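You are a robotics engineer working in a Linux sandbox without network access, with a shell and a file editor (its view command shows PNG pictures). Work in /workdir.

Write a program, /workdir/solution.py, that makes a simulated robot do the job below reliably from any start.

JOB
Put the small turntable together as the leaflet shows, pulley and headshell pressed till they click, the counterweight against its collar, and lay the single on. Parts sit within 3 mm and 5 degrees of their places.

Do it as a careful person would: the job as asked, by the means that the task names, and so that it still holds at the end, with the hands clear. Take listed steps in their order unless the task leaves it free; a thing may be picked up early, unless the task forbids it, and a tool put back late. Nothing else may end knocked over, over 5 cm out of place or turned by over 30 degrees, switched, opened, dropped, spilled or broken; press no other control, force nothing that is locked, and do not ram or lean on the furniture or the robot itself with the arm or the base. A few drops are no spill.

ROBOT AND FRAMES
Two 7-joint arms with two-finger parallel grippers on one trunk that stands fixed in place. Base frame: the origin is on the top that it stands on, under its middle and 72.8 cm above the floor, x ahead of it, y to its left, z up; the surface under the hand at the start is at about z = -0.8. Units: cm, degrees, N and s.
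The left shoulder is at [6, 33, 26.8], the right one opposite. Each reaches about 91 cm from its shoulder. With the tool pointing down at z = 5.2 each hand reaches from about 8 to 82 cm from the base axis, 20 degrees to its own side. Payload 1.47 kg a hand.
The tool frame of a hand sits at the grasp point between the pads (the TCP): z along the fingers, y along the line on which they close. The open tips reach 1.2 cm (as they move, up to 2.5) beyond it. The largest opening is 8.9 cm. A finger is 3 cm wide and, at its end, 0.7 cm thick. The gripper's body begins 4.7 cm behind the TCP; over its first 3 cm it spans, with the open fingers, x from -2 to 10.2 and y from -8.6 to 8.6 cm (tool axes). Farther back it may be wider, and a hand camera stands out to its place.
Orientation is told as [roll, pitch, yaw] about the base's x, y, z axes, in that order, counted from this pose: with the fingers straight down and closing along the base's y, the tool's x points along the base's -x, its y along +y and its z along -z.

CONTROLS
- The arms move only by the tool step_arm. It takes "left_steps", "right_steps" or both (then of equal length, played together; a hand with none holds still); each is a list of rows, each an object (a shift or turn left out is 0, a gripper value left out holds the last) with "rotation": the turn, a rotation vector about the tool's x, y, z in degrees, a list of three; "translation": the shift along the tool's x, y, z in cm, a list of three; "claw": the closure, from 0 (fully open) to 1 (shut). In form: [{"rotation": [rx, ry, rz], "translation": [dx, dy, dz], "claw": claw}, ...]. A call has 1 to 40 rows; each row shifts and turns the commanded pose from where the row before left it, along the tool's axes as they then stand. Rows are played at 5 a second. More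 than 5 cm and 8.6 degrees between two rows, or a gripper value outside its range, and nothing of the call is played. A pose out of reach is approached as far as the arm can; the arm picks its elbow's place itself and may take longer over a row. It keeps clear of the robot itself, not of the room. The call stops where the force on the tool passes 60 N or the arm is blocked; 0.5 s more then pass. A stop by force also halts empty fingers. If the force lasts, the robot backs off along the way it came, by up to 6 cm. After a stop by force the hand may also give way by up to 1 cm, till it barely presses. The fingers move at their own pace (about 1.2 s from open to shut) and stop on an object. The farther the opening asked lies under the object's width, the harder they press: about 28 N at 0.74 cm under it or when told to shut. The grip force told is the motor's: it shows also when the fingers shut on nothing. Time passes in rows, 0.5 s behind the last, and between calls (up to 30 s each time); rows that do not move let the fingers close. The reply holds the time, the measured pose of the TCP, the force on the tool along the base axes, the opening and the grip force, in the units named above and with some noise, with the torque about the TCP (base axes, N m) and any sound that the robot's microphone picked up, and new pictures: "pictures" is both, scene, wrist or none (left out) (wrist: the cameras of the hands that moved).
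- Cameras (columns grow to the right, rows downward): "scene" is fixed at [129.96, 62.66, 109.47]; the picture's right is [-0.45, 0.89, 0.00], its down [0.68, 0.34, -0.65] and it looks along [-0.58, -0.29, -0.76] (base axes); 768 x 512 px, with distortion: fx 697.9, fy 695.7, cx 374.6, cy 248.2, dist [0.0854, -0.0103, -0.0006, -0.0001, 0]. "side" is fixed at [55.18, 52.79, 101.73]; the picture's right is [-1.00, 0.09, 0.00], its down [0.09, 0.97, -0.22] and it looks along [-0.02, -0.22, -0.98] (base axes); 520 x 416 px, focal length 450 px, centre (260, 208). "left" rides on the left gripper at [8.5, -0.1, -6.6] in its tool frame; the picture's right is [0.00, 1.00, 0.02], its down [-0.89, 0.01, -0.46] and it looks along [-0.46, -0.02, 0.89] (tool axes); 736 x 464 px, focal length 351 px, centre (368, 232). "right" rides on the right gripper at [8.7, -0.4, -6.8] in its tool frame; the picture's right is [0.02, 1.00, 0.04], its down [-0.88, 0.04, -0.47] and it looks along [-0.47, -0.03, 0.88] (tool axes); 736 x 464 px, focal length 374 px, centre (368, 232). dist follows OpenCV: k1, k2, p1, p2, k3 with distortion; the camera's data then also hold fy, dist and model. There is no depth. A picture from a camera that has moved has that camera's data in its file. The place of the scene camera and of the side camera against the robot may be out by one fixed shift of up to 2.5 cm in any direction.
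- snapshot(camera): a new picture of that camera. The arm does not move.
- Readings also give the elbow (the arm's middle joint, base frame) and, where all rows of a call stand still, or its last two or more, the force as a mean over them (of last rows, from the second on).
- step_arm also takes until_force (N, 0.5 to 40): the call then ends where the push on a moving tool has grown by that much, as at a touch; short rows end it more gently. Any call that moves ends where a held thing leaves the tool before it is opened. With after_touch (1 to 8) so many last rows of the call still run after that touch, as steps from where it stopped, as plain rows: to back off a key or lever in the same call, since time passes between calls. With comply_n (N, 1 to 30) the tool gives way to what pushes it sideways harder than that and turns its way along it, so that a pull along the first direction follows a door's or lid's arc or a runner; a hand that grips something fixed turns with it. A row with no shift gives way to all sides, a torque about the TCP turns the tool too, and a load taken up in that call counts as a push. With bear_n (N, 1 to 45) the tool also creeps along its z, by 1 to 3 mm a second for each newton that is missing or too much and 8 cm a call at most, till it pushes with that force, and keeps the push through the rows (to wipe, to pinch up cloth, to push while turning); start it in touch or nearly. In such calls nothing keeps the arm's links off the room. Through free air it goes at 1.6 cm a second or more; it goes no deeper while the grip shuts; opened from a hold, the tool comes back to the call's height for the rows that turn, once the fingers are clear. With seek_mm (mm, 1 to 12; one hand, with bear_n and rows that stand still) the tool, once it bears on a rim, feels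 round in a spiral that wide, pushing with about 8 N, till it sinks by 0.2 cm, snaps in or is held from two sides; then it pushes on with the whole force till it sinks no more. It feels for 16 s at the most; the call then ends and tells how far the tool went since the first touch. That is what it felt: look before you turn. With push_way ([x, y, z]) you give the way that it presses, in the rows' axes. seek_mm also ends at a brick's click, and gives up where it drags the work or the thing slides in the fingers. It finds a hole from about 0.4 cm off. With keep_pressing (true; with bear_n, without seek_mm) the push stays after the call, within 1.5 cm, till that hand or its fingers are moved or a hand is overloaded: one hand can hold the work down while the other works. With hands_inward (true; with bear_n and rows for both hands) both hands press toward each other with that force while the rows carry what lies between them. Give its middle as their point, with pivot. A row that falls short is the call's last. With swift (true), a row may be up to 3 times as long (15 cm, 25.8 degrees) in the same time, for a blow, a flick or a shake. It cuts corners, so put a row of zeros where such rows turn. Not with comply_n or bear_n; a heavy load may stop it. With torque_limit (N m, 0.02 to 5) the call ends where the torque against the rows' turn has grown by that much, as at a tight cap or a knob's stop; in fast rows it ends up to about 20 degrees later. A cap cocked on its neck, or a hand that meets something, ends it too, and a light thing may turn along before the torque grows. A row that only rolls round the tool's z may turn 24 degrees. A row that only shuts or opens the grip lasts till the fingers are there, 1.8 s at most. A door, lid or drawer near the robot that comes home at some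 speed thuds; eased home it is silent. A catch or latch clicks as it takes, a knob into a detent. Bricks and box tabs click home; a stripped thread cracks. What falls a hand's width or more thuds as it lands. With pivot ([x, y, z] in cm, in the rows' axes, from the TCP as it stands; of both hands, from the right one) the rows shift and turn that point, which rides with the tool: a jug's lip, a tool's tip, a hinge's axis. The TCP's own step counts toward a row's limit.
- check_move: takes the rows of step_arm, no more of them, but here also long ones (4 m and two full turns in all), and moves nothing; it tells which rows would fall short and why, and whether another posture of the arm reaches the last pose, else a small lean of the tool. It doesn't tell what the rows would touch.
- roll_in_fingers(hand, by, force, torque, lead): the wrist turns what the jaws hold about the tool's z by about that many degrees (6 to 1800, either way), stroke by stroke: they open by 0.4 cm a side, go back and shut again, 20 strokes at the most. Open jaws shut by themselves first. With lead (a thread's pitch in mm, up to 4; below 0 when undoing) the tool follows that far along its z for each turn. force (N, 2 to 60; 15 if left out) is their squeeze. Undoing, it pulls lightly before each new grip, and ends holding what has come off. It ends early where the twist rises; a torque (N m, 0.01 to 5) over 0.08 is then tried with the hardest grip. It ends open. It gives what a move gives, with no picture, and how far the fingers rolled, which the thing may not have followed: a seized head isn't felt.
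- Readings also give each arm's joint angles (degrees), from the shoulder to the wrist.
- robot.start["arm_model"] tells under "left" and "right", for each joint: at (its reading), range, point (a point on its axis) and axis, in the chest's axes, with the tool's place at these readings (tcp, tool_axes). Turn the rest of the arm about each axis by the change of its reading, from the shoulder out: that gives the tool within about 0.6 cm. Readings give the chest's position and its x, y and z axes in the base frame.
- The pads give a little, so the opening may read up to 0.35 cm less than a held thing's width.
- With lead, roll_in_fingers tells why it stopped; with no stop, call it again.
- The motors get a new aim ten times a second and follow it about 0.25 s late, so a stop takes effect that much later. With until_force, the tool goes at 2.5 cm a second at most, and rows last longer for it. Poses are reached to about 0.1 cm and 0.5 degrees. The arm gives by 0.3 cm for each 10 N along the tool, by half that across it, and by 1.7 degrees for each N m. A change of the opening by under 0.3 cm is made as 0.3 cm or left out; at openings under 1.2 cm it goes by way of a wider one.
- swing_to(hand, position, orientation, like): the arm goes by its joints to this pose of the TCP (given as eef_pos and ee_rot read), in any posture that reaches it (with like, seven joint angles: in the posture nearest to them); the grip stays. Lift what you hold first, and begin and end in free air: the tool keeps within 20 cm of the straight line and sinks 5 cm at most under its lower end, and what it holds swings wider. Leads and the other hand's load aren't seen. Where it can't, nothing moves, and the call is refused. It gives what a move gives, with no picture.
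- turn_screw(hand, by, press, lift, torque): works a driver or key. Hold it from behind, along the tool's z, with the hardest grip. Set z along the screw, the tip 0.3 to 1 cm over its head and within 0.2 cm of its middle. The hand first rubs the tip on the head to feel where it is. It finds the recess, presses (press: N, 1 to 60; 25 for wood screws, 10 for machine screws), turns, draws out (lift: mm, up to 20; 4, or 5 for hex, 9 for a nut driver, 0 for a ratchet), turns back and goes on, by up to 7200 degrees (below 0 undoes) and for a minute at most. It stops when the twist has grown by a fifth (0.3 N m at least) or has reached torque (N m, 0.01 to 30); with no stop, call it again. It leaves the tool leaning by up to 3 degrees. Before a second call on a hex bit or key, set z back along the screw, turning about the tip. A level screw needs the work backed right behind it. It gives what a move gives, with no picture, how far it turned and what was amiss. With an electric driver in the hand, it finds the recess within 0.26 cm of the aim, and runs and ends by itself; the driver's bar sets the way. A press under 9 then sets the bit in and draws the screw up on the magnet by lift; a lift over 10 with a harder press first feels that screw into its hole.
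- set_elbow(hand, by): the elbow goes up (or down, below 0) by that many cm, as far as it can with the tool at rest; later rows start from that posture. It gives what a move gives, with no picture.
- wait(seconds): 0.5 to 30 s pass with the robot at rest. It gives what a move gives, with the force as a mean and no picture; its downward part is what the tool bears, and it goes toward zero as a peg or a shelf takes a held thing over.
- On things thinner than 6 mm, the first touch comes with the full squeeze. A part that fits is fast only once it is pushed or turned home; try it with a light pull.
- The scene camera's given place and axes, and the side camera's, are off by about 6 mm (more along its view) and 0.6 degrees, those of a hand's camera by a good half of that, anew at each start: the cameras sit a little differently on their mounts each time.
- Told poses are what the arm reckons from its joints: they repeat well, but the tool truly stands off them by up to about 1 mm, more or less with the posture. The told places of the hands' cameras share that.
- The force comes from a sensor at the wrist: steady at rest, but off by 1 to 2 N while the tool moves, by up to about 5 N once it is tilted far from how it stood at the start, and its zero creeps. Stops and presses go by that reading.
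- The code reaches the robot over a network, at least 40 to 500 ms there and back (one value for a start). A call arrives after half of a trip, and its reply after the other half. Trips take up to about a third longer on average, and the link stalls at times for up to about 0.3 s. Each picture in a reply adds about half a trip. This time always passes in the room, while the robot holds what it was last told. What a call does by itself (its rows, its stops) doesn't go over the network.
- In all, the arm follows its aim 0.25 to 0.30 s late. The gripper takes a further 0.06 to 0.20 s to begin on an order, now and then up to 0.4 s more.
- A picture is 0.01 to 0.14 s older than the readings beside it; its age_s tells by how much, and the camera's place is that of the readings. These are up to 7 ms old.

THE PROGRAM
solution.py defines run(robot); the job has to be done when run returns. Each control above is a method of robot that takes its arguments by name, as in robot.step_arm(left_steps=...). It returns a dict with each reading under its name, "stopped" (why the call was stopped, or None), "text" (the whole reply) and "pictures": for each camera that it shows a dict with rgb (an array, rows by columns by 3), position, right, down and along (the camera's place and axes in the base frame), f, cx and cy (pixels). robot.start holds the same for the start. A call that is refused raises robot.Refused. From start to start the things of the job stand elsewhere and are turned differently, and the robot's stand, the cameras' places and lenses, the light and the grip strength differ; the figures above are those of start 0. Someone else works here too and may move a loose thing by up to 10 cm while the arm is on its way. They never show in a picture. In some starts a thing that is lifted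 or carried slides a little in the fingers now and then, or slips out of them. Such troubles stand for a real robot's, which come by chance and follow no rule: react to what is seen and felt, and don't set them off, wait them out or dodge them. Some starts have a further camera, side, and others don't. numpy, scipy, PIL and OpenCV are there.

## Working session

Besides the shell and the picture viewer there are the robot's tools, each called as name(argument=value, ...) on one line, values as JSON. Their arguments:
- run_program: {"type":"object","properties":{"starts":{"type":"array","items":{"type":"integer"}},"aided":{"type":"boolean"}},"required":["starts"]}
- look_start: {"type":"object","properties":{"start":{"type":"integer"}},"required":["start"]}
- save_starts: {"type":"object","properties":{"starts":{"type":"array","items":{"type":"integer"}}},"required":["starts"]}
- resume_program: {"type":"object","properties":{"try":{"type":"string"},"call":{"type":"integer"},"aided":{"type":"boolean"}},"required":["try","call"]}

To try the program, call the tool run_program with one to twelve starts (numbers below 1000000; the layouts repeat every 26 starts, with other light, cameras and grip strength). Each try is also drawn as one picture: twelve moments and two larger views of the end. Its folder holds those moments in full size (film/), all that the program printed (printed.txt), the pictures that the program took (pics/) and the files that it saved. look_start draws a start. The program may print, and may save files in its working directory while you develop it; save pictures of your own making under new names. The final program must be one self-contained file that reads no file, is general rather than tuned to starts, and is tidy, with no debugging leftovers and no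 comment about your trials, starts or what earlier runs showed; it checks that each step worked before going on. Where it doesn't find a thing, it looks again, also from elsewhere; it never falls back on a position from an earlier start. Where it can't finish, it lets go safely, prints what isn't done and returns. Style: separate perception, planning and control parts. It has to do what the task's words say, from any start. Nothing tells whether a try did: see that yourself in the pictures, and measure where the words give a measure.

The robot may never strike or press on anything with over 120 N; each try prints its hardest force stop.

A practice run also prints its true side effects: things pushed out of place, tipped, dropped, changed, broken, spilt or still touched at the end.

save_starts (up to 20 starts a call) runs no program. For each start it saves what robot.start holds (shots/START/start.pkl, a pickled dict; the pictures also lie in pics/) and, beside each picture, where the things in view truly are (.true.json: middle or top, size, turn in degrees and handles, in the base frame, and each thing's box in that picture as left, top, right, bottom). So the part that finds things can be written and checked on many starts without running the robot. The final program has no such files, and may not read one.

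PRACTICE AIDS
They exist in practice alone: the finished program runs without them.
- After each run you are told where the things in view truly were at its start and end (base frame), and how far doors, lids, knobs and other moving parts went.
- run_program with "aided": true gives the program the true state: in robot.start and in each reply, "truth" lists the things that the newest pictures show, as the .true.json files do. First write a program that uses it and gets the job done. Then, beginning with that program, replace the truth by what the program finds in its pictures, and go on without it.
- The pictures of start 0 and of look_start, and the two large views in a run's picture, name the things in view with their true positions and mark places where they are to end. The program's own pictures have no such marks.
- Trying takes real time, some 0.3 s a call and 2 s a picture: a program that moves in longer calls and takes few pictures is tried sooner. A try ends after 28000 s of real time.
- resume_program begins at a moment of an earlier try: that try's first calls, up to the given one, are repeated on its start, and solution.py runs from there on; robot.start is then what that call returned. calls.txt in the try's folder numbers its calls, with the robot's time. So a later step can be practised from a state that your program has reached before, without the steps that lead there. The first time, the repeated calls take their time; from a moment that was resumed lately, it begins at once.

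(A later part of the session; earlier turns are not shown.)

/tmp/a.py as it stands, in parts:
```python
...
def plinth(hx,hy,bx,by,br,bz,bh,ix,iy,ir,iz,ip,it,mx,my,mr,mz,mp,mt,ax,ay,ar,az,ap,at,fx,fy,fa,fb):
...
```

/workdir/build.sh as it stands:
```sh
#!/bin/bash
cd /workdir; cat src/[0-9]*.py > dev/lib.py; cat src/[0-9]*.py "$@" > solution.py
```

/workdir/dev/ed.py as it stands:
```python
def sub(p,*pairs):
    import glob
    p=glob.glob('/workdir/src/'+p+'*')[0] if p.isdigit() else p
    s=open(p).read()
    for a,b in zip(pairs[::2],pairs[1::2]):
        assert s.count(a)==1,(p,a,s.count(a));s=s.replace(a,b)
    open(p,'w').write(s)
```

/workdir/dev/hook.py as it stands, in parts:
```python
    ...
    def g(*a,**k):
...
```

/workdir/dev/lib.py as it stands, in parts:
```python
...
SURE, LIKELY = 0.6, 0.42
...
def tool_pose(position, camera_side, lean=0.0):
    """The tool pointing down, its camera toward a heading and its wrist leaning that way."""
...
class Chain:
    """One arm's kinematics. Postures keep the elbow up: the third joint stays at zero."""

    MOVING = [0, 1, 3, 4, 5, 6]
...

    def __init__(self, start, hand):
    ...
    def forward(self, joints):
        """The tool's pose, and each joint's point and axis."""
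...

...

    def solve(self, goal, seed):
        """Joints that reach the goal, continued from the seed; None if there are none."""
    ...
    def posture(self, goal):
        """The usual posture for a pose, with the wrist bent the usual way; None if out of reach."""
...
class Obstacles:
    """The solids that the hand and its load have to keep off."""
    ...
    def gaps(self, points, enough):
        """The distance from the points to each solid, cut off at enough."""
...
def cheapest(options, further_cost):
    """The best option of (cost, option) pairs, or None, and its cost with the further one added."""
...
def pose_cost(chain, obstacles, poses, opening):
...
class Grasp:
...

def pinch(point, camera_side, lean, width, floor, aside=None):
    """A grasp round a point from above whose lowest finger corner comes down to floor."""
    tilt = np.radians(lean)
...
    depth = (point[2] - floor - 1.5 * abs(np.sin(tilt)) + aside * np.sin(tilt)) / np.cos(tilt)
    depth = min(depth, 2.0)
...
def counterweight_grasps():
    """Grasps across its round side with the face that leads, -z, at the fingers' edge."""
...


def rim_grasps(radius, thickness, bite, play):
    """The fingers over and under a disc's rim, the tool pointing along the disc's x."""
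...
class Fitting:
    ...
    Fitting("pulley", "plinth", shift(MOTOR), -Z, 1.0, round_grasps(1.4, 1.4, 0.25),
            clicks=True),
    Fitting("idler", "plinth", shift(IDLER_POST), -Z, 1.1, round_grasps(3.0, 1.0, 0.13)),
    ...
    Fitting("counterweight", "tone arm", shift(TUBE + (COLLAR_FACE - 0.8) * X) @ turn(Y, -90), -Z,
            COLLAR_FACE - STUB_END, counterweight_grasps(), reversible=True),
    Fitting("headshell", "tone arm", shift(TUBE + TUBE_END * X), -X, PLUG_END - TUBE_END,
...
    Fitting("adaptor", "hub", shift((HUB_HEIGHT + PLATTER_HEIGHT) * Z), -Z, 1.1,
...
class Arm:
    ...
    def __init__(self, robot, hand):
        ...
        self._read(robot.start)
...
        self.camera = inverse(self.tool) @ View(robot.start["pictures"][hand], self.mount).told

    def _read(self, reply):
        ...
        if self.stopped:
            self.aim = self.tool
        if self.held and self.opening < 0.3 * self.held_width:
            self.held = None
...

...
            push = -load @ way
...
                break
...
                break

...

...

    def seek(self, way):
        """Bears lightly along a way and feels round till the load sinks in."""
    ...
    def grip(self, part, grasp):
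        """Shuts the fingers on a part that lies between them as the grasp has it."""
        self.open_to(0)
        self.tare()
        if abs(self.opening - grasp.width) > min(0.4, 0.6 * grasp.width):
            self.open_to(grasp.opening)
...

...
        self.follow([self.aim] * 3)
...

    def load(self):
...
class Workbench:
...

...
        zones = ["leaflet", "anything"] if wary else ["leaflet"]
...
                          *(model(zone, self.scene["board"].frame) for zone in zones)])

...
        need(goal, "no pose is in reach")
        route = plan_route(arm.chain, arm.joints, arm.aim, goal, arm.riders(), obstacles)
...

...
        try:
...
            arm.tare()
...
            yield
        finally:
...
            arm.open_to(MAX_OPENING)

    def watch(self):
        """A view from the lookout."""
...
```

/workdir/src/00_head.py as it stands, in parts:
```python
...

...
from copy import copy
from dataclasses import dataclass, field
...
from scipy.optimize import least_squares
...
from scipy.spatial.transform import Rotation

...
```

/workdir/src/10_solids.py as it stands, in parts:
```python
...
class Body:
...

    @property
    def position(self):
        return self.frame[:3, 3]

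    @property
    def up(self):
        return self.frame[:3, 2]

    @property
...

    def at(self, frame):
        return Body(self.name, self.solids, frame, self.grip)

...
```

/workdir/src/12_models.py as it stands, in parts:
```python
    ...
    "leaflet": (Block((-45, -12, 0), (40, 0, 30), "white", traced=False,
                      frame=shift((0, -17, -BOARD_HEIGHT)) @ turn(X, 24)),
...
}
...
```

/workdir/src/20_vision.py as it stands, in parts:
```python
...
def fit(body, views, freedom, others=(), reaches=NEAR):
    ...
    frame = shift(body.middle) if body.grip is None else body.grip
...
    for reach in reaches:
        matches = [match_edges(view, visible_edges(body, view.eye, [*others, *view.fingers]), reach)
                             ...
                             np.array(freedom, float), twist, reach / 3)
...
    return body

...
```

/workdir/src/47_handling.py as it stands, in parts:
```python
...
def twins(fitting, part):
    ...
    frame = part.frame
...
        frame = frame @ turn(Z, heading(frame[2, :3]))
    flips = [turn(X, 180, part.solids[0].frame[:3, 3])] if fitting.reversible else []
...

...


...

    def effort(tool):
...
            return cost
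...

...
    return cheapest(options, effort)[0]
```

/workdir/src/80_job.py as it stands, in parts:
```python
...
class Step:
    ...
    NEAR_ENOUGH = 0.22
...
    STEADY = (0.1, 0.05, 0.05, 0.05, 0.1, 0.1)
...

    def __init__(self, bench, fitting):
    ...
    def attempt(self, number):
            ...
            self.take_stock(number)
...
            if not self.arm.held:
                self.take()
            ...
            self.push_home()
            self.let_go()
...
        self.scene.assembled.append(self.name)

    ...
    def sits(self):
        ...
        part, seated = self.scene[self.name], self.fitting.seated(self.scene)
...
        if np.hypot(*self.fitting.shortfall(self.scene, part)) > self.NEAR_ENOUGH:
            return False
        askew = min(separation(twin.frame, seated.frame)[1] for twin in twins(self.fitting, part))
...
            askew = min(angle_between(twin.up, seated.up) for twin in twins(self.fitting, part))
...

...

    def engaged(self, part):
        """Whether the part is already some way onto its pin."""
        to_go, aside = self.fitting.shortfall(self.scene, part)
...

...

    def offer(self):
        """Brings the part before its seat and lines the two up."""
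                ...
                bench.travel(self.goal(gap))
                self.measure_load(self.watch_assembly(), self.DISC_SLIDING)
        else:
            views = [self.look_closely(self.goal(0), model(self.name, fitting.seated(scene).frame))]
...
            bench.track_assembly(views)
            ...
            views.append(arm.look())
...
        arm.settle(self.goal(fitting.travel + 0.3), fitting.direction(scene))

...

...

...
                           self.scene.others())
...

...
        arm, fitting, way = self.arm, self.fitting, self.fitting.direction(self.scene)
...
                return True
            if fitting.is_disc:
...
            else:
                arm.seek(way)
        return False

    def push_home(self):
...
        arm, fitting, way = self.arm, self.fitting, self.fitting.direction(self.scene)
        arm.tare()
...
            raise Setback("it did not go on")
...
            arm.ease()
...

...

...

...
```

View /tmp/m.png

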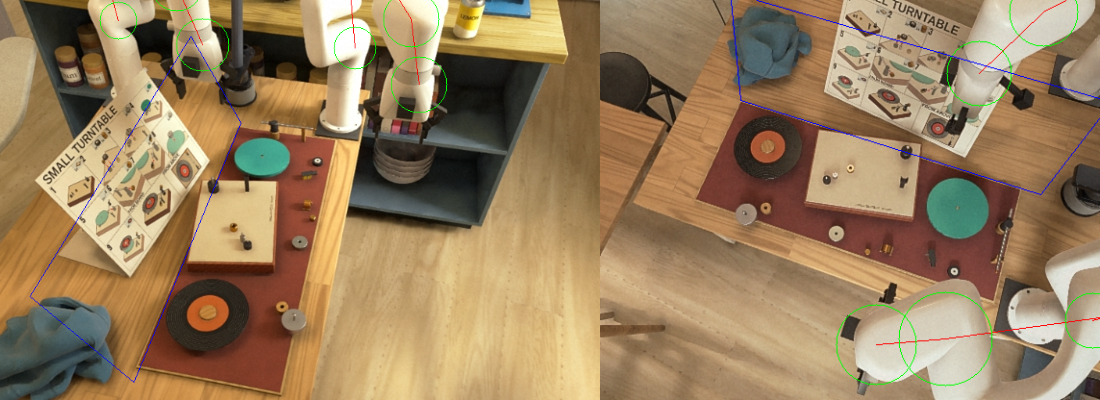

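```bash
cd /workdir && python3 - <<'E'
exec(open('/workdir/dev/ed.py').read())
sub('10','''    def at(self, frame):
        return Body(''','''    @property
    def is_round(self):
        """Whether it looks the same however it is spun about its z."""
        return all(isinstance(solid, Rod) and np.abs(solid.frame[:2, 2:]).max() < 1e-6
                   for solid in self.solids)

    def at(self, frame):
        return Body(''')
sub('20','''    start, twist = inverse(frame) @ body.frame, np.zeros(6)
''','''    first, twist = body, np.zeros(6)
''','''        body = body.at(frame @ twisted(twist) @ start)
''','''        body = body.at(frame @ twisted(twist) @ inverse(frame) @ first.frame)
    if body.is_round:
        return body.at(pose((aligning(first.up, body.up) @ first.frame)[:3, :3], body.position))
''')
sub('12','''                      frame=shift((0, -17, -BOARD_HEIGHT)) @ turn(X, 24)),),''','''                      frame=shift((0, -17, -BOARD_HEIGHT)) @ turn(X, 24)),
                Block((-45, -45, 0), (40, -29, 26), "white", traced=False)),''')
sub('40','''    def solve(self, goal, seed):''','''    def links(self, joints):
        """Points along the middle of the arm, from the elbow to the hand."""
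        tool, points, _ = self.forward(joints)
        corners = [points[3], points[5], points[6], carry(tool, -17 * Z)]
        return np.concatenate([np.linspace(a, b, 8) for a, b in zip(corners, corners[1:])])

    def solve(self, goal, seed):''','''    MOVING = [0, 1, 3, 4, 5, 6]
''','''    MOVING = [0, 1, 3, 4, 5, 6]
    LINK_RADIUS = 6.0
''')
sub('45','''    lying = turn(Y, 90)
    grasps = [pinch(ORIGIN, 0, 0, 2.4, floor, 0.45) for floor in (-0.53, -0.95)]
    return [Grasp(lying @ grasp.tool, grasp.width, cost) for grasp, cost in zip(grasps, (2, 0))]
''','''    grasps = [(pinch(ORIGIN, 0, lean, 2.4, floor, 0.45 + lean / 20), cost)
              for floor, cost in ((-0.53, 2), (-0.95, 0)) for lean in (0, -15, -30, 15)]
    return [Grasp(turn(Y, 90) @ g.tool, g.width, g.cost + cost) for g, cost in grasps]
''','''[pinch(np.array([1.2, 0, 0.2]), 180, 0, 1.6, -1.0)], spin_step=360,
            clicks=True, push=20),''','''[pinch(np.array([1.2, 0, 0.2]), 180, lean, 1.6, -1.0, lean / 60)
             for lean in (0, -15, -30, -42, 15)], spin_step=360, clicks=True),''',
'''    aside = aside or np.clip(lean / 30, -0.8, 0.8)
''','''    aside = np.clip(lean / 30, -0.8, 0.8) if aside is None else aside
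''','floor, aside=0.0):','floor, aside=None):',
'''            clicks=True, push=45),''','''            clicks=True),''','reversible=True, push=20)','reversible=True)','    push: float = 0.0\n','',
'''    @property
    def spins(self):''','''    @property
    def goes_down(self):
        return self.seat[2, :3] @ self.way < -0.5

    @property
    def spins(self):''')
sub('47','    if len(fitting.spins) > 1:\n','    if part.is_round:\n')
open('/workdir/src/47_handling.py','a').write('''def plan_steadying(chain, obstacles, plinth, other_links):
    """A pose in which shut fingers bear on the deck, with the arm well clear of the other one."""

    def effort(tool):
        path = [tool @ shift(-back * Z) for back in (1.5, 6, 12)]
        cost = pose_cost(chain, obstacles, path, 0)
        if cost == np.inf:
            return cost
        joints = chain.posture(path[0])
        links = np.concatenate([chain.links(chain.solve(goal, joints)) for goal in path])
        room = min(obstacles.gaps(links, 20).min() - chain.LINK_RADIUS,
                   cdist(links, other_links).min() - 2 * chain.LINK_RADIUS)
        return cost + 20 / room ** 2 if room > 1 else np.inf

    options = []
    spots = [(x, side * y, DECK) for x, y in ((-11, 7), (-9, 8), (2, 8), (4, 7)) for side in (-1, 1)]
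    for spot, side in product(carry(plinth.frame, spots), range(0, 360, 30)):
        for lean, way in [(0, 0), *product((15, 30), range(0, 360, 60))]:
            tool = shift(spot) @ turn(toward(way), lean) @ tool_pose(tip_reach(0) * Z, side)
            options.append(((lean / 25) ** 2, tool))
    return cheapest(options, effort)[0]


''')
sub('00','from scipy.spatial.transform','from scipy.spatial.distance import cdist\nfrom scipy.spatial.transform')
sub('60','''    def seek(self, way):''','''    def press(self, way, force, reach):
        """Pushes along a way, giving way sideways, till a click, the force or the reach's end."""
        unloaded, start, clicks = self.unloaded, self.tool[:3, 3], self.clicks
        for _ in range(30):
            load = self.force - unloaded
            push = -load @ way
            if self.clicks > clicks or push > force or (self.tool[:3, 3] - start) @ way > reach:
                break
            step = (0.08 - 0.2 * way[2]) * way + 0.03 * (load + push * way)
            if not self.follow([shift(step) @ self.aim]):
                break

    def ease(self):
        """Stops pushing."""
        self.move(self.tool, pace=0.5)

    def wiggle(self, depth):
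        """Circles a little while sinking by the depth."""
        shares = np.linspace(0, 1, 33)[1:]
        self.follow([shift(0.25 * np.sin(np.pi * share) * toward(1440 * share)
                           - depth * share * Z) @ self.aim for share in shares])

    def seek(self, way):''','''    def rest(self):
        self.follow([self.aim] * 3)
''','''    def tare(self):
        """Stands still and takes the force felt as zero."""
        self.follow([self.aim] * 3)
        self.unloaded = self.force
''','''        self.open_to(0)
        self.rest()
''','''        self.open_to(0)
        self.tare()
''','''        self.aim = self.tool
        self.camera''','''        self.aim, self.unloaded = self.tool, self.force
        self.camera''')
sub('70','''    def obstacles(self, *ignored, wary=False):
        """What the left hand must keep off; if wary, also wherever unseen things may stand."""
        zones = ["leaflet", "anything"] if wary else ["leaflet"]
        return Obstacles([*self.scene.others(*ignored), self.lookout.body(),
''','''    def obstacles(self, *ignored, arm=None, wary=False):
        """What a hand must keep off; if wary, also wherever unseen things may stand."""
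        zones = ["leaflet", "anything"] if wary else ["leaflet"]
        other = self.arm if arm is self.lookout else self.lookout
        return Obstacles([*self.scene.others(*ignored), other.body(),
''','''    def travel(self, goal, wary=False):
        """Takes the left hand through free air to a pose."""
        arm, obstacles = self.arm, self.obstacles(wary=wary)
''','''    def travel(self, goal, arm=None, wary=False):
        """Takes a hand, by default the left, through free air to a pose."""
        arm, obstacles = arm or self.arm, self.obstacles(arm=arm, wary=wary)
''','''    def watch(self):''','''    @contextmanager
    def plinth_held(self):
        """The right hand bears on the deck meanwhile, so that the plinth cannot slide."""
        arm, post = self.lookout, self.lookout.aim
        goal = plan_steadying(arm.chain, self.obstacles(arm=arm), self.scene["plinth"],
                              self.arm.chain.links(self.arm.joints))
        above = need(goal, "the right hand cannot reach the plinth") @ shift(-12 * Z)
        arm.open_to(0)
        try:
            self.travel(above, arm)
            arm.tare()
            need(arm.feel(goal @ shift(0.6 * Z), force=4, pace=0.4), "the deck is not to be felt")
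            need(separation(arm.tool, goal)[0] < 1.8, "the right hand met something")
            arm.press(-Z, 30, 1)
            yield
        finally:
            self.arm.ease()
            if arm.tool[2, 3] < above[2, 3]:
                arm.move(arm.tool, above, pace=1.5)
            self.travel(post, arm)
            arm.open_to(MAX_OPENING)

    def watch(self):''')
sub('00','from copy import copy','from contextlib import contextmanager\nfrom copy import copy')
s=open('/workdir/src/80_job.py').read()
a=s.index('    def push_home(self):');b=s.index('ATTEMPTS = ')
s=s[:a]+'''    def advance(self):
        """Moves the part along its way till it touches or should be home."""
        way = self.fitting.direction(self.scene)
        self.arm.feel(shift((self.to_go() + 0.15) * way) @ self.arm.aim, force=4, pace=0.1)

    def disc_hangs(self):
        """Whether the lookout sees the disc higher than it should be by now."""
        disc, _ = best_fit(self.arm.load(), [self.watch_assembly()], self.DISC_SLIDING,
                           self.scene.others())
        return (disc.position - (self.goal(0) @ self.arm.held.frame)[:3, 3])[2] > 0.4

    def slide_on(self):
        """Slides the part onto its pin, feeling for it where it catches. Tells whether it is on."""
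        arm, fitting, way = self.arm, self.fitting, self.fitting.direction(self.scene)
        for _ in range(3):
            self.advance()
            if not (self.disc_hangs() if fitting.is_disc else self.to_go() > 0.4):
                return True
            if fitting.is_disc:
                arm.move(shift(0.3 * Z) @ arm.aim)
                arm.wiggle(min(0.55, self.to_go()))
            else:
                arm.seek(way)
        return False

    def push_home(self):
        """Puts the part into its seat. What goes on sideways is pressed home in the grip."""
        arm, fitting, way = self.arm, self.fitting, self.fitting.direction(self.scene)
        arm.tare()
        clicks = arm.clicks
        if not self.slide_on() and not self.engaged(arm.load()):
            arm.move(self.goal(fitting.travel + 1), pace=0.5)
            raise Setback("it did not go on")
        if not fitting.goes_down and arm.clicks == clicks:
            arm.press(way, 5.5, self.to_go() + 0.3)
            if arm.clicks == clicks and (fitting.clicks or self.to_go() > 0.2):
                with self.bench.plinth_held():
                    arm.press(way, 25, max(self.to_go(), 0) + 0.6)
            arm.ease()
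        self.clicked = arm.clicks > clicks

    def let_go(self):
        """Opens, draws back and looks where the part is."""
        arm, seated = self.arm, self.fitting.seated(self.scene)
        self.scene.put(seated)
        arm.open_to(arm.opening + self.fitting.slack)
        arm.move(arm.aim @ shift(-4 * Z), pace=1)
        view = self.watch_assembly() if self.fitting.is_disc else arm.look()
        if not self.fitting.goes_down:
            self.track_seat([view])
            seated = self.fitting.seated(self.scene)
        part, support = best_fit(seated, [view], (0.2, 0.2, 0.2, 1, 1, 2), self.scene.others())
        self.scene.put(part)
        need(support > LIKELY, "it is not to be seen in its seat")

    def press_down(self):
        """Presses on the part's top with shut fingers till it clicks."""
        arm, seated = self.arm, self.fitting.seated(self.scene)
        goal = plan_pressing(arm.chain, self.bench.obstacles(self.name), arm.aim,
                             2 * seated.middle - seated.position)
        above = shift(2 * Z) @ need(goal, "there is no way to press it")
        arm.open_to(0)
        self.bench.travel(above)
        arm.tare()
        clicks = arm.clicks
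        arm.feel(shift(-0.2 * Z) @ goal, force=4, pace=0.2)
        arm.press(-Z, 52, 0.6)
        self.clicked = arm.clicks > clicks
        arm.move(arm.tool, above, pace=0.7)


'''+s[b:]
open('/workdir/src/80_job.py','w').write(s)
sub('80','''        if not self.sits():
            if not self.arm.held:''','''        if not self.sits() and not self.wants_pressing():
            if not self.arm.held:''','''            self.let_go()
        self.scene.assembled''','''            self.let_go()
        if self.wants_pressing():
            self.press_down()
        need(self.sits(), "it does not sit")
        if self.scene[self.name].is_round:
            self.scene.put(self.fitting.seated(self.scene))
        self.scene.assembled''','''        if np.hypot(*self.fitting.shortfall(self.scene, part)) > self.NEAR_ENOUGH:
            self.clicked = False
            return False
''','''        if self.fitting.clicks:
            return self.clicked and self.engaged(part)
        if np.hypot(*self.fitting.shortfall(self.scene, part)) > self.NEAR_ENOUGH:
            return False
''','        if len(self.fitting.spins) > 1:','        if part.is_round:',' and self.clicked >= self.fitting.clicks\n','''

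    def wants_pressing(self):
        """Whether the part stands on its pin and has only to be pressed down."""
        return (self.fitting.clicks and self.fitting.goes_down and not self.clicked
                and self.name in self.scene and self.engaged(self.scene[self.name]))
''','''            self.measure_load(views[0], (0.5, 0.05, 0.15, 1, 6, 2))''','''            self.measure_load(views[0], self.PINCH_SLIDING)''',
'''            self.measure_load(views[1], (0.5, 0.05, 0.15, 1, 6, 2))
            bench.track_assembly(views)
            if fitting.carrier != "plinth":
                scene.put(best_fit(scene[fitting.carrier], views, (0.1, 0.1, 0.1, 1, 1, 2),
                                   scene.others())[0])
''','''            self.measure_load(views[1], self.PINCH_SLIDING)
            self.track_seat(views)
''','(1, 0.1, 1, 4, 0, 2))','self.DISC_SLIDING)','''    STEADY = (0.1, 0.05, 0.05, 0.05, 0.1, 0.1)
''','''    # How far a part may have shifted and turned in the fingers.
    STEADY = (0.1, 0.05, 0.05, 0.05, 0.1, 0.1)
    PINCH_SLIDING = (0.5, 0.05, 0.3, 1, 6, 2)
    DISC_SLIDING = (1, 0.1, 1, 4, 0, 2)
''','''    def offer(self):''','''    def track_seat(self, views):
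        """Fits the assembly, and the part's carrier within its play, to close views."""
        scene, carrier = self.scene, self.fitting.carrier
        self.bench.track_assembly(views)
        if carrier != "plinth":
            scene.put(best_fit(scene[carrier], views, (0.1, 0.1, 0.1, 1, 1, 2), scene.others())[0])

    def offer(self):''','ATTEMPTS = 1','ATTEMPTS = 3',
'''                bench.arm.open_to(4);bench.arm.move(shift(5*Z)@bench.arm.tool);bench.scene.put(fitting.seated(bench.scene));bench.scene.assembled.append(fitting.name)''','                break')
sub('47','''def plan_steadying(''','''def plan_pressing(chain, obstacles, tool, point):
    """A pose, turned as little from the tool's as is easy, with the shut fingers on a point."""
    options = [((swing / 90) ** 2, tool_pose(point + tip_reach(0) * Z, heading(tool[:3, 0]) + swing))
               for swing in range(-180, 180, 20)]
    return cheapest(options, lambda goal: pose_cost(chain, obstacles, [goal], 0))[0]


def plan_steadying(''')
E
./build.sh dev/dbg.py dev/hook.py
cat > /tmp/p1.py <<'E'
exec(open('/workdir/dev/off.py').read())
for s in list(range(13))[int(sys.argv[1])::2]:
    d,B=load(s);S=Scene();S.put(*B.values());L=Chain(d,'left');R=Chain(d,'right');o=[];t=time.time()
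    for f in FITTINGS:
        obs=Obstacles([*S.others(f.name),model('leaflet',S['board'].frame)])
        p=plan_picking(L,obs,S,f)
        if p is None: o.append(f.name[:3]+' NONE');g=f.grasps[0]
        else: g=p[1];o.append('%s g%d %.1f'%(f.name[:3],f.grasps.index(g),grasp_cost(L,obs,*p)))
        sp,c=plan_placing(L,obs,S,f,inverse(g.tool),g.width);o[-1]+='/%.1f'%c
        if not f.goes_down:
            T=f.tool_at(S,sp,inverse(g.tool),0);t1=time.time();LL=L.links(L.posture(T))
            ob=Obstacles([*S.others(f.name),model('leaflet',S['board'].frame),Body('h',hand_solids(2.),T)])
            G=plan_steadying(R,ob,S['plinth'],LL)
            if G is None: o[-1]+=' [no hold]'
            else: q=R.posture(G);o[-1]+=' [%s l%.0f %.0f %.0f %.0fs]'%(carry(inverse(S['plinth'].frame)@G,2.4*Z)[:2].round(),angle_between(G[:3,2],-Z),ob.gaps(R.links(q),20).min(),cdist(R.links(q),LL).min(),time.time()-t1)
        S.put(f.seated(S));S.assembled.append(f.name)
    print(s,'%.0fs'%(time.time()-t),' | '.join(o),flush=True)
E
export OMP_NUM_THREADS=1 OPENBLAS_NUM_THREADS=1; python3 /tmp/p1.py 0 > /tmp/o0 2>&1 & python3 /tmp/p1.py 1 > /tmp/o1 2>&1; wait; cat /tmp/o0 /tmp/o1
```

```text
0 47s pul g1 3.4/0.7 | idl g0 3.5/0.1 | hub g2 0.0/0.4 | pla g0 1.4/2.4 | ton g1 1.0/0.4 | cou g0 3.4/0.2 [[-11.  -7.] l0 12 24 9s] | hea g0 4.6/0.3 [[-11.  -7.] l15 9 19 18s] | ada g4 0.4/1.2 | sin g0 3.4/4.9
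2 62s pul g0 2.9/1.2 | idl g0 3.5/0.1 | hub g1 0.0/0.2 | pla g2 1.5/2.6 | ton g1 2.1/0.8 | cou g0 3.4/1.3 [no hold] | hea g4 2.6/0.1 [[2. 8.] l15 8 17 21s] | ada g4 0.5/1.2 | sin g0 0.0/4.9
4 58s pul g1 2.0/0.6 | idl g0 3.5/0.1 | hub g1 0.3/0.1 | pla g0 1.3/2.4 | ton g1 1.1/0.7 | cou g0 3.4/0.5 [no hold] | hea g0 3.6/0.1 [[2. 8.] l15 9 21 18s] | ada g0 2.3/1.1 | sin g0 0.1/4.9
6 47s pul g0 2.8/1.1 | idl g0 3.1/0.0 | hub g5 1.6/0.1 | pla g0 1.0/2.4 | ton g1 0.9/0.7 | cou g0 3.1/0.4 [[2. 8.] l30 7 15 18s] | hea g4 2.7/0.1 [[-9.  8.] l0 10 19 11s] | ada g0 2.0/1.1 | sin g0 0.0/4.9
8 61s pul g0 1.5/1.2 | idl g0 3.6/0.1 | hub g1 0.1/0.1 | pla g0 0.5/2.4 | ton g1 0.7/0.8 | cou g3 0.7/0.5 [[-9.  8.] l15 8 14 23s] | hea g0 3.3/0.1 [[2. 8.] l15 9 20 21s] | ada g0 2.0/1.1 | sin g0 0.2/4.9
10 61s pul g0 3.0/1.2 | idl g0 3.5/0.1 | hub g2 0.2/0.3 | pla g0 1.3/2.4 | ton g1 1.3/0.8 | cou g0 3.5/0.5 [no hold] | hea g1 3.7/0.2 [[2. 8.] l15 10 24 12s] | ada g0 2.3/1.1 | sin g0 0.5/4.9
12 60s pul g0 3.0/1.1 | idl g0 3.5/0.0 | hub g2 0.0/0.5 | pla g0 1.3/2.4 | ton g2 1.6/0.9 | cou g3 3.1/0.3 [no hold] | hea g1 3.7/0.4 [[4. 7.] l15 8 22 19s] | ada g0 2.3/1.1 | sin g0 0.0/4.9
1 57s pul g0 2.9/1.2 | idl g4 3.6/0.1 | hub g1 0.0/0.1 | pla g2 1.5/3.1 | ton g1 1.3/0.8 | cou g0 3.4/0.5 [no hold] | hea g0 3.6/0.1 [[2. 8.] l15 10 21 11s] | ada g0 2.3/1.1 | sin g0 0.2/4.9
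3 51s pul g0 2.5/1.1 | idl g0 2.0/0.0 | hub g1 0.0/0.1 | pla g0 0.6/2.4 | ton g1 0.8/0.6 | cou g0 3.3/0.4 [[2. 8.] l30 7 15 21s] | hea g1 4.1/0.3 [[-9.  8.] l0 10 26 11s] | ada g0 2.0/1.1 | sin g0 0.0/4.9
5 57s pul g0 2.9/1.1 | idl g0 3.5/0.0 | hub g2 0.0/0.3 | pla g0 1.3/2.4 | ton g0 0.7/0.8 | cou g0 3.3/0.4 [[-9.  8.] l15 6 15 21s] | hea NONE/0.2 [[2. 8.] l15 10 20 18s] | ada g0 2.3/1.1 | sin g0 0.0/4.9
7 55s pul g0 4.3/1.1 | idl g4 0.9/0.1 | hub g0 0.1/0.0 | pla g0 1.3/2.4 | ton g1 1.2/0.6 | cou g0 3.4/0.4 [no hold] | hea g0 3.8/0.2 [[2. 8.] l15 9 20 20s] | ada g3 5.9/1.7 | sin g0 0.0/4.9
9 50s pul g2 3.8/0.9 | idl g4 1.2/0.1 | hub g2 0.1/0.3 | pla g0 1.3/2.4 | ton g1 1.3/0.7 | cou g0 3.4/0.4 [[2. 8.] l30 7 14 21s] | hea g4 2.6/0.1 [[-9.  8.] l0 9 19 11s] | ada g4 0.5/1.2 | sin g0 0.0/4.9
11 61s pul g0 2.6/1.2 | idl g0 1.8/0.1 | hub g2 0.6/0.3 | pla g0 0.6/2.4 | ton g1 1.0/0.7 | cou g0 3.4/0.4 [[-11.   7.] l15 8 14 22s] | hea g4 2.6/0.1 [[-9.  8.] l0 10 19 12s] | ada g0 2.0/1.1 | sin g0 0.4/4.9
```

```bash
cd /workdir && python3 - <<'E'
exec(open('/workdir/dev/ed.py').read())
sub('45','''[pinch(np.array([1.2, 0, 0.2]), 180, lean, 1.6, -1.0, lean / 60)
             for lean in (0, -15, -30, -42, 15)], spin_step=360, clicks=True),''','''headshell_grasps(), spin_step=360, clicks=True),''','''def rim_grasps(''','''def headshell_grasps():
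    """Grasps across its plate, preferably with the camera over the socket."""
    grasps = [(pinch(np.array([1.2, 0, 0.2]), side, lean, 1.6, -1.0, lean / 60), cost)
              for side, cost in ((180, 0), (0, 2)) for lean in (0, -15, -30, -42, 15)]
    return [Grasp(g.tool, g.width, g.cost + cost) for g, cost in grasps]


def rim_grasps(''')
E
./build.sh dev/dbg.py dev/hook.py; cp /tmp/p1.py dev/p1.py
```

```text
(no output)
```

run_program(starts=[0,3,4,5,6,7], aided=true)

```text
start 0: the program ran to its end; ended at 456 s after 226 calls; force stops 0; side effects: none; picture: runs/013_start0/film.png
truly, at the start (base frame, cm): turntable plinth middle [60.4, 20.5, 5.0], turned 3.0 degrees; idler wheel middle [59.6, 36.1, 0.6], turned -173.0 degrees; platter hub middle [82.8, 33.8, 2.7], turned -99.0 degrees; teal platter middle [34.2, 18.0, 2.8], turned 49.0 degrees; tone arm middle [22.1, 22.6, 4.2], turned -179.0 degrees; counterweight middle [47.2, 33.3, 1.3], turned 180.0 degrees; centre adaptor middle [68.8, 38.0, 0.5], turned 60.0 degrees; vinyl single middle [84.2, 18.9, 2.7], turned 180.0 degrees; motor pulley middle [62.5, 34.9, 0.8], turned 59.0 degrees; headshell middle [37.0, 32.6, 1.2], turned 72.0 degrees; leaflet middle [60.3, -10.4, 12.5], turned 178.0 degrees; red work board middle [58.3, 22.3, 2.5], turned -179.0 degrees
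truly, at the end (base frame, cm): turntable plinth middle [60.4, 20.5, 5.0], turned 3.0 degrees; idler wheel middle [53.6, 17.7, 6.5], turned -137.0 degrees; platter hub middle [56.9, 20.2, 6.9], turned -45.0 degrees; teal platter middle [56.9, 20.2, 7.9], turned 54.0 degrees; tone arm middle [69.7, 23.2, 8.4], turned 3.0 degrees; counterweight middle [47.2, 33.3, 1.3], turned 180.0 degrees; centre adaptor middle [68.8, 38.0, 0.5], turned 61.0 degrees; vinyl single middle [84.2, 18.9, 2.7], turned 180.0 degrees; motor pulley middle [51.8, 16.3, 6.4], turned 108.0 degrees; headshell middle [37.1, 32.4, 1.2], turned 116.0 degrees; red work board middle [58.3, 22.3, 2.5], turned -179.0 degrees; leaflet middle [60.3, -10.4, 12.5], turned 178.0 degrees
platter: the arm was stopped
tone arm: the arm was stopped
tone arm: it does not sit
tone arm: it does not sit
Not fitted: tone arm, counterweight, headshell, adaptor, single.

start 3: the program ran to its end; ended at 460 s after 284 calls; force stops 0; side effects: none; picture: runs/013_start3/film.png
truly, at the start (base frame, cm): turntable plinth middle [57.2, 10.0, 5.2], turned 170.0 degrees; idler wheel middle [49.7, 33.8, -0.1], turned 36.0 degrees; platter hub middle [79.2, 25.9, 2.9], turned 179.0 degrees; teal platter middle [34.3, 11.8, 3.0], turned 12.0 degrees; tone arm middle [22.4, 16.8, 4.3], turned 179.0 degrees; counterweight middle [47.8, 26.5, 1.4], turned 179.0 degrees; centre adaptor middle [69.7, 25.0, 1.0], turned -62.0 degrees; vinyl single middle [84.3, 10.8, 2.8], turned -4.0 degrees; motor pulley middle [53.3, 26.0, 1.0], turned -41.0 degrees; headshell middle [39.0, 25.3, 1.3], turned -142.0 degrees; leaflet middle [57.3, -15.3, 12.6], turned 175.0 degrees; red work board middle [58.5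, 15.1, 2.6], turned 179.0 degrees
truly, at the end (base frame, cm): turntable plinth middle [57.0, 9.7, 5.2], turned 171.0 degrees; idler wheel middle [64.2, 11.0, 6.7], turned -2.0 degrees; platter hub middle [60.5, 9.1, 7.1], turned -157.0 degrees; teal platter middle [60.5, 9.2, 8.1], turned -8.0 degrees; tone arm middle [47.2, 9.0, 8.6], turned 172.0 degrees; counterweight middle [46.3, 2.6, 9.4], turned 172.0 degrees; centre adaptor middle [69.7, 24.9, 1.0], turned -62.0 degrees; vinyl single middle [84.3, 10.8, 2.8], turned -4.0 degrees; motor pulley middle [66.2, 12.0, 6.6], turned -4.0 degrees; headshell middle [51.6, 18.0, 5.9], turned -158.0 degrees; leaflet middle [57.3, -15.3, 12.6], turned 175.0 degrees; red work board middle [58.5, 15.0, 2.6], turned 179.0 degrees
headshell: it slipped out of the fingers
headshell: it is not to be seen in its seat
headshell: there is no way to grasp it
Not fitted: headshell, adaptor, single.

start 4: the program ran to its end; ended at 778 s after 433 calls; force stops 0; side effects: none; picture: runs/013_start4/film.png
truly, at the start (base frame, cm): turntable plinth middle [56.7, 17.8, 5.4], turned -169.0 degrees; idler wheel middle [74.4, 38.0, 1.0], turned 31.0 degrees; platter hub middle [81.9, 37.3, 3.1], turned 143.0 degrees; teal platter middle [34.4, 15.8, 3.2], turned 117.0 degrees; tone arm middle [21.9, 19.3, 4.6], turned -173.0 degrees; counterweight middle [45.9, 32.3, 1.7], turned -173.0 degrees; centre adaptor middle [67.9, 35.2, 1.2], turned -29.0 degrees; vinyl single middle [84.0, 21.4, 3.1], turned 29.0 degrees; motor pulley middle [61.0, 37.3, 1.2], turned -143.0 degrees; headshell middle [37.5, 32.7, 1.6], turned 55.0 degrees; leaflet middle [62.3, -9.2, 12.9], turned -167.0 degrees; red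 work board middle [58.0, 22.4, 2.9], turned -173.0 degrees
truly, at the end (base frame, cm): turntable plinth middle [56.5, 18.2, 5.4], turned -170.0 degrees; idler wheel middle [62.9, 21.8, 6.9], turned 106.0 degrees; platter hub middle [60.0, 18.8, 7.3], turned 157.0 degrees; teal platter middle [60.0, 18.8, 8.3], turned 115.0 degrees; tone arm middle [47.6, 14.5, 8.8], turned -171.0 degrees; counterweight middle [48.6, 8.1, 9.7], turned -171.0 degrees; centre adaptor middle [60.0, 18.8, 9.5], turned -86.0 degrees; vinyl single middle [60.2, 18.5, 10.2], turned 61.0 degrees; motor pulley middle [64.6, 23.4, 6.8], turned 164.0 degrees; headshell middle [45.4, 23.6, 9.6], turned -171.0 degrees; red work board middle [58.0, 22.6, 2.9], turned -174.0 degrees; leaflet middle [62.3, -9.2, 12.9], turned -167.0 degrees
counterweight: it does not sit
single: it does not sit
single: it does not sit
single: it does not sit
Not fitted: single.

start 5: the program ran to its end; ended at 213 s after 127 calls; force stops 0; side effects: deck platter is still touched; picture: runs/013_start5/film.png
truly, at the start (base frame, cm): turntable plinth middle [58.5, 12.6, 5.4], turned 172.0 degrees; idler wheel middle [60.6, 29.6, 1.0], turned 97.0 degrees; platter hub middle [83.4, 32.2, 3.1], turned 179.0 degrees; teal platter middle [35.5, 12.8, 3.2], turned 128.0 degrees; tone arm middle [23.3, 17.1, 4.6], turned -178.0 degrees; counterweight middle [48.2, 28.3, 1.7], turned -178.0 degrees; centre adaptor middle [69.2, 29.0, 1.2], turned 153.0 degrees; vinyl single middle [85.5, 14.7, 3.1], turned 2.0 degrees; motor pulley middle [57.4, 28.1, 1.2], turned -134.0 degrees; headshell middle [39.1, 30.3, 1.6], turned 84.0 degrees; leaflet middle [62.4, -15.7, 12.9], turned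 -172.0 degrees; red work board middle [59.5, 17.5, 2.9], turned -178.0 degrees
truly, at the end (base frame, cm): turntable plinth middle [59.0, 11.8, 5.4], turned 175.0 degrees; idler wheel middle [66.0, 13.7, 6.9], turned 124.0 degrees; platter hub middle [62.5, 11.5, 7.3], turned -131.0 degrees; teal platter middle [61.7, 11.6, 12.3], turned 115.0 degrees; tone arm middle [23.3, 17.1, 4.6], turned -178.0 degrees; counterweight middle [48.2, 28.3, 1.7], turned -178.0 degrees; centre adaptor middle [69.2, 29.0, 1.2], turned 153.0 degrees; vinyl single middle [85.5, 14.7, 3.1], turned 2.0 degrees; motor pulley middle [68.0, 14.8, 6.8], turned -130.0 degrees; headshell middle [39.1, 30.3, 1.6], turned 84.0 degrees; red work board middle [59.5, 17.5, 2.9], turned -178.0 degrees; leaflet middle [62.4, -15.7, 12.9], turned -172.0 degrees
platter: the plinth is not where it was
platter: the plinth is not where it was
platter: the plinth is not where it was
Not fitted: platter, tone arm, counterweight, headshell, adaptor, single.

start 6: the program ran to its end; ended at 616 s after 306 calls; force stops 0; side effects: none; picture: runs/013_start6/film.png
truly, at the start (base frame, cm): turntable plinth middle [55.1, 10.8, 5.3], turned 174.0 degrees; idler wheel middle [57.2, 30.0, 0.9], turned -36.0 degrees; platter hub middle [77.5, 31.2, 2.1], turned 142.0 degrees; teal platter middle [32.4, 13.3, 3.1], turned 82.0 degrees; tone arm middle [20.5, 18.5, 4.5], turned 178.0 degrees; counterweight middle [46.2, 27.8, 1.6], turned 178.0 degrees; centre adaptor middle [69.6, 26.0, 1.1], turned 33.0 degrees; vinyl single middle [82.3, 11.5, 2.9], turned -168.0 degrees; motor pulley middle [48.9, 29.9, 1.1], turned 99.0 degrees; headshell middle [35.3, 28.2, 1.4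], turned -20.0 degrees; leaflet middle [51.7, -17.1, 12.7], turned 179.0 degrees; red work board middle [56.7, 16.2, 2.7], turned 178.0 degrees
truly, at the end (base frame, cm): turntable plinth middle [55.0, 10.8, 5.3], turned 174.0 degrees; idler wheel middle [62.1, 12.4, 6.8], turned -12.0 degrees; platter hub middle [58.5, 10.4, 7.2], turned 72.0 degrees; teal platter middle [58.5, 10.4, 8.2], turned 112.0 degrees; tone arm middle [45.3, 9.6, 8.7], turned 174.0 degrees; counterweight middle [44.6, 3.1, 9.5], turned 174.0 degrees; centre adaptor middle [58.5, 10.4, 9.4], turned 20.0 degrees; vinyl single middle [82.2, 11.5, 2.9], turned -168.0 degrees; motor pulley middle [64.1, 13.6, 6.7], turned 76.0 degrees; headshell middle [45.6, 18.9, 9.4], turned 174.0 degrees; leaflet middle [51.7, -17.1, 12.7], turned 179.0 degrees; red work board middle [56.6, 16.2, 2.7], turned 178.0 degrees; blue shorts middle [97.4, -16.4, 2.7], its own corners (two of the hem, then the upper outer ends) [[92.8, -14.9, -0.4], [93.6, -27.6, -0.4], [104.5, -28.5, 0.1], [107.4, -15.4, -0.3]], the middle of its top edge [99.6, -24.2, -0.4], 18% lying open
platter: the arm was stopped
tone arm: it does not sit
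single: there is no way to grasp it
single: there is no way to grasp it
single: there is no way to grasp it
Not fitted: single.

start 7: the program ran to its end; ended at 218 s after 100 calls; force stops 0; side effects: none; picture: runs/013_start7/film.png
truly, at the start (base frame, cm): turntable plinth middle [56.4, 17.7, 4.9], turned 178.0 degrees; idler wheel middle [57.1, 37.2, 0.1], turned 81.0 degrees; platter hub middle [64.0, 31.5, 2.6], turned -123.0 degrees; teal platter middle [33.6, 18.0, 2.7], turned -138.0 degrees; tone arm middle [21.7, 23.0, 4.1], turned 179.0 degrees; counterweight middle [47.1, 32.8, 1.2], turned 179.0 degrees; centre adaptor middle [85.4, 37.3, 0.3], turned -103.0 degrees; vinyl single middle [83.6, 17.4, 2.6], turned 14.0 degrees; motor pulley middle [50.3, 31.9, 0.7], turned 150.0 degrees; headshell middle [38.1, 31.4, 1.1], turned 115.0 degrees; leaflet middle [44.0, -9.8, 12.4], turned -176.0 degrees; red work board middle [57.9, 21.5, 2.4], turned 179.0 degrees
truly, at the end (base frame, cm): turntable plinth middle [56.4, 17.7, 4.9], turned 178.0 degrees; idler wheel middle [63.4, 19.8, 6.4], turned 4.0 degrees; platter hub middle [66.9, 31.9, 2.3], turned -117.0 degrees; teal platter middle [33.7, 18.0, 2.7], turned -138.0 degrees; tone arm middle [21.7, 23.0, 4.1], turned 179.0 degrees; counterweight middle [47.1, 32.8, 1.2], turned 179.0 degrees; centre adaptor middle [85.4, 37.3, 0.3], turned -103.0 degrees; vinyl single middle [83.6, 17.4, 2.6], turned 14.0 degrees; motor pulley middle [65.3, 21.1, 6.3], turned -174.0 degrees; headshell middle [38.1, 31.4, 1.1], turned 115.0 degrees; leaflet middle [44.0, -9.8, 12.4], turned -176.0 degrees; red work board middle [57.9, 21.5, 2.4], turned 179.0 degrees
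hub: it is not where it was
hub: there is no way to grasp it
hub: there is no way to grasp it
Not fitted: hub, platter, tone arm, counterweight, headshell, adaptor, single.
```

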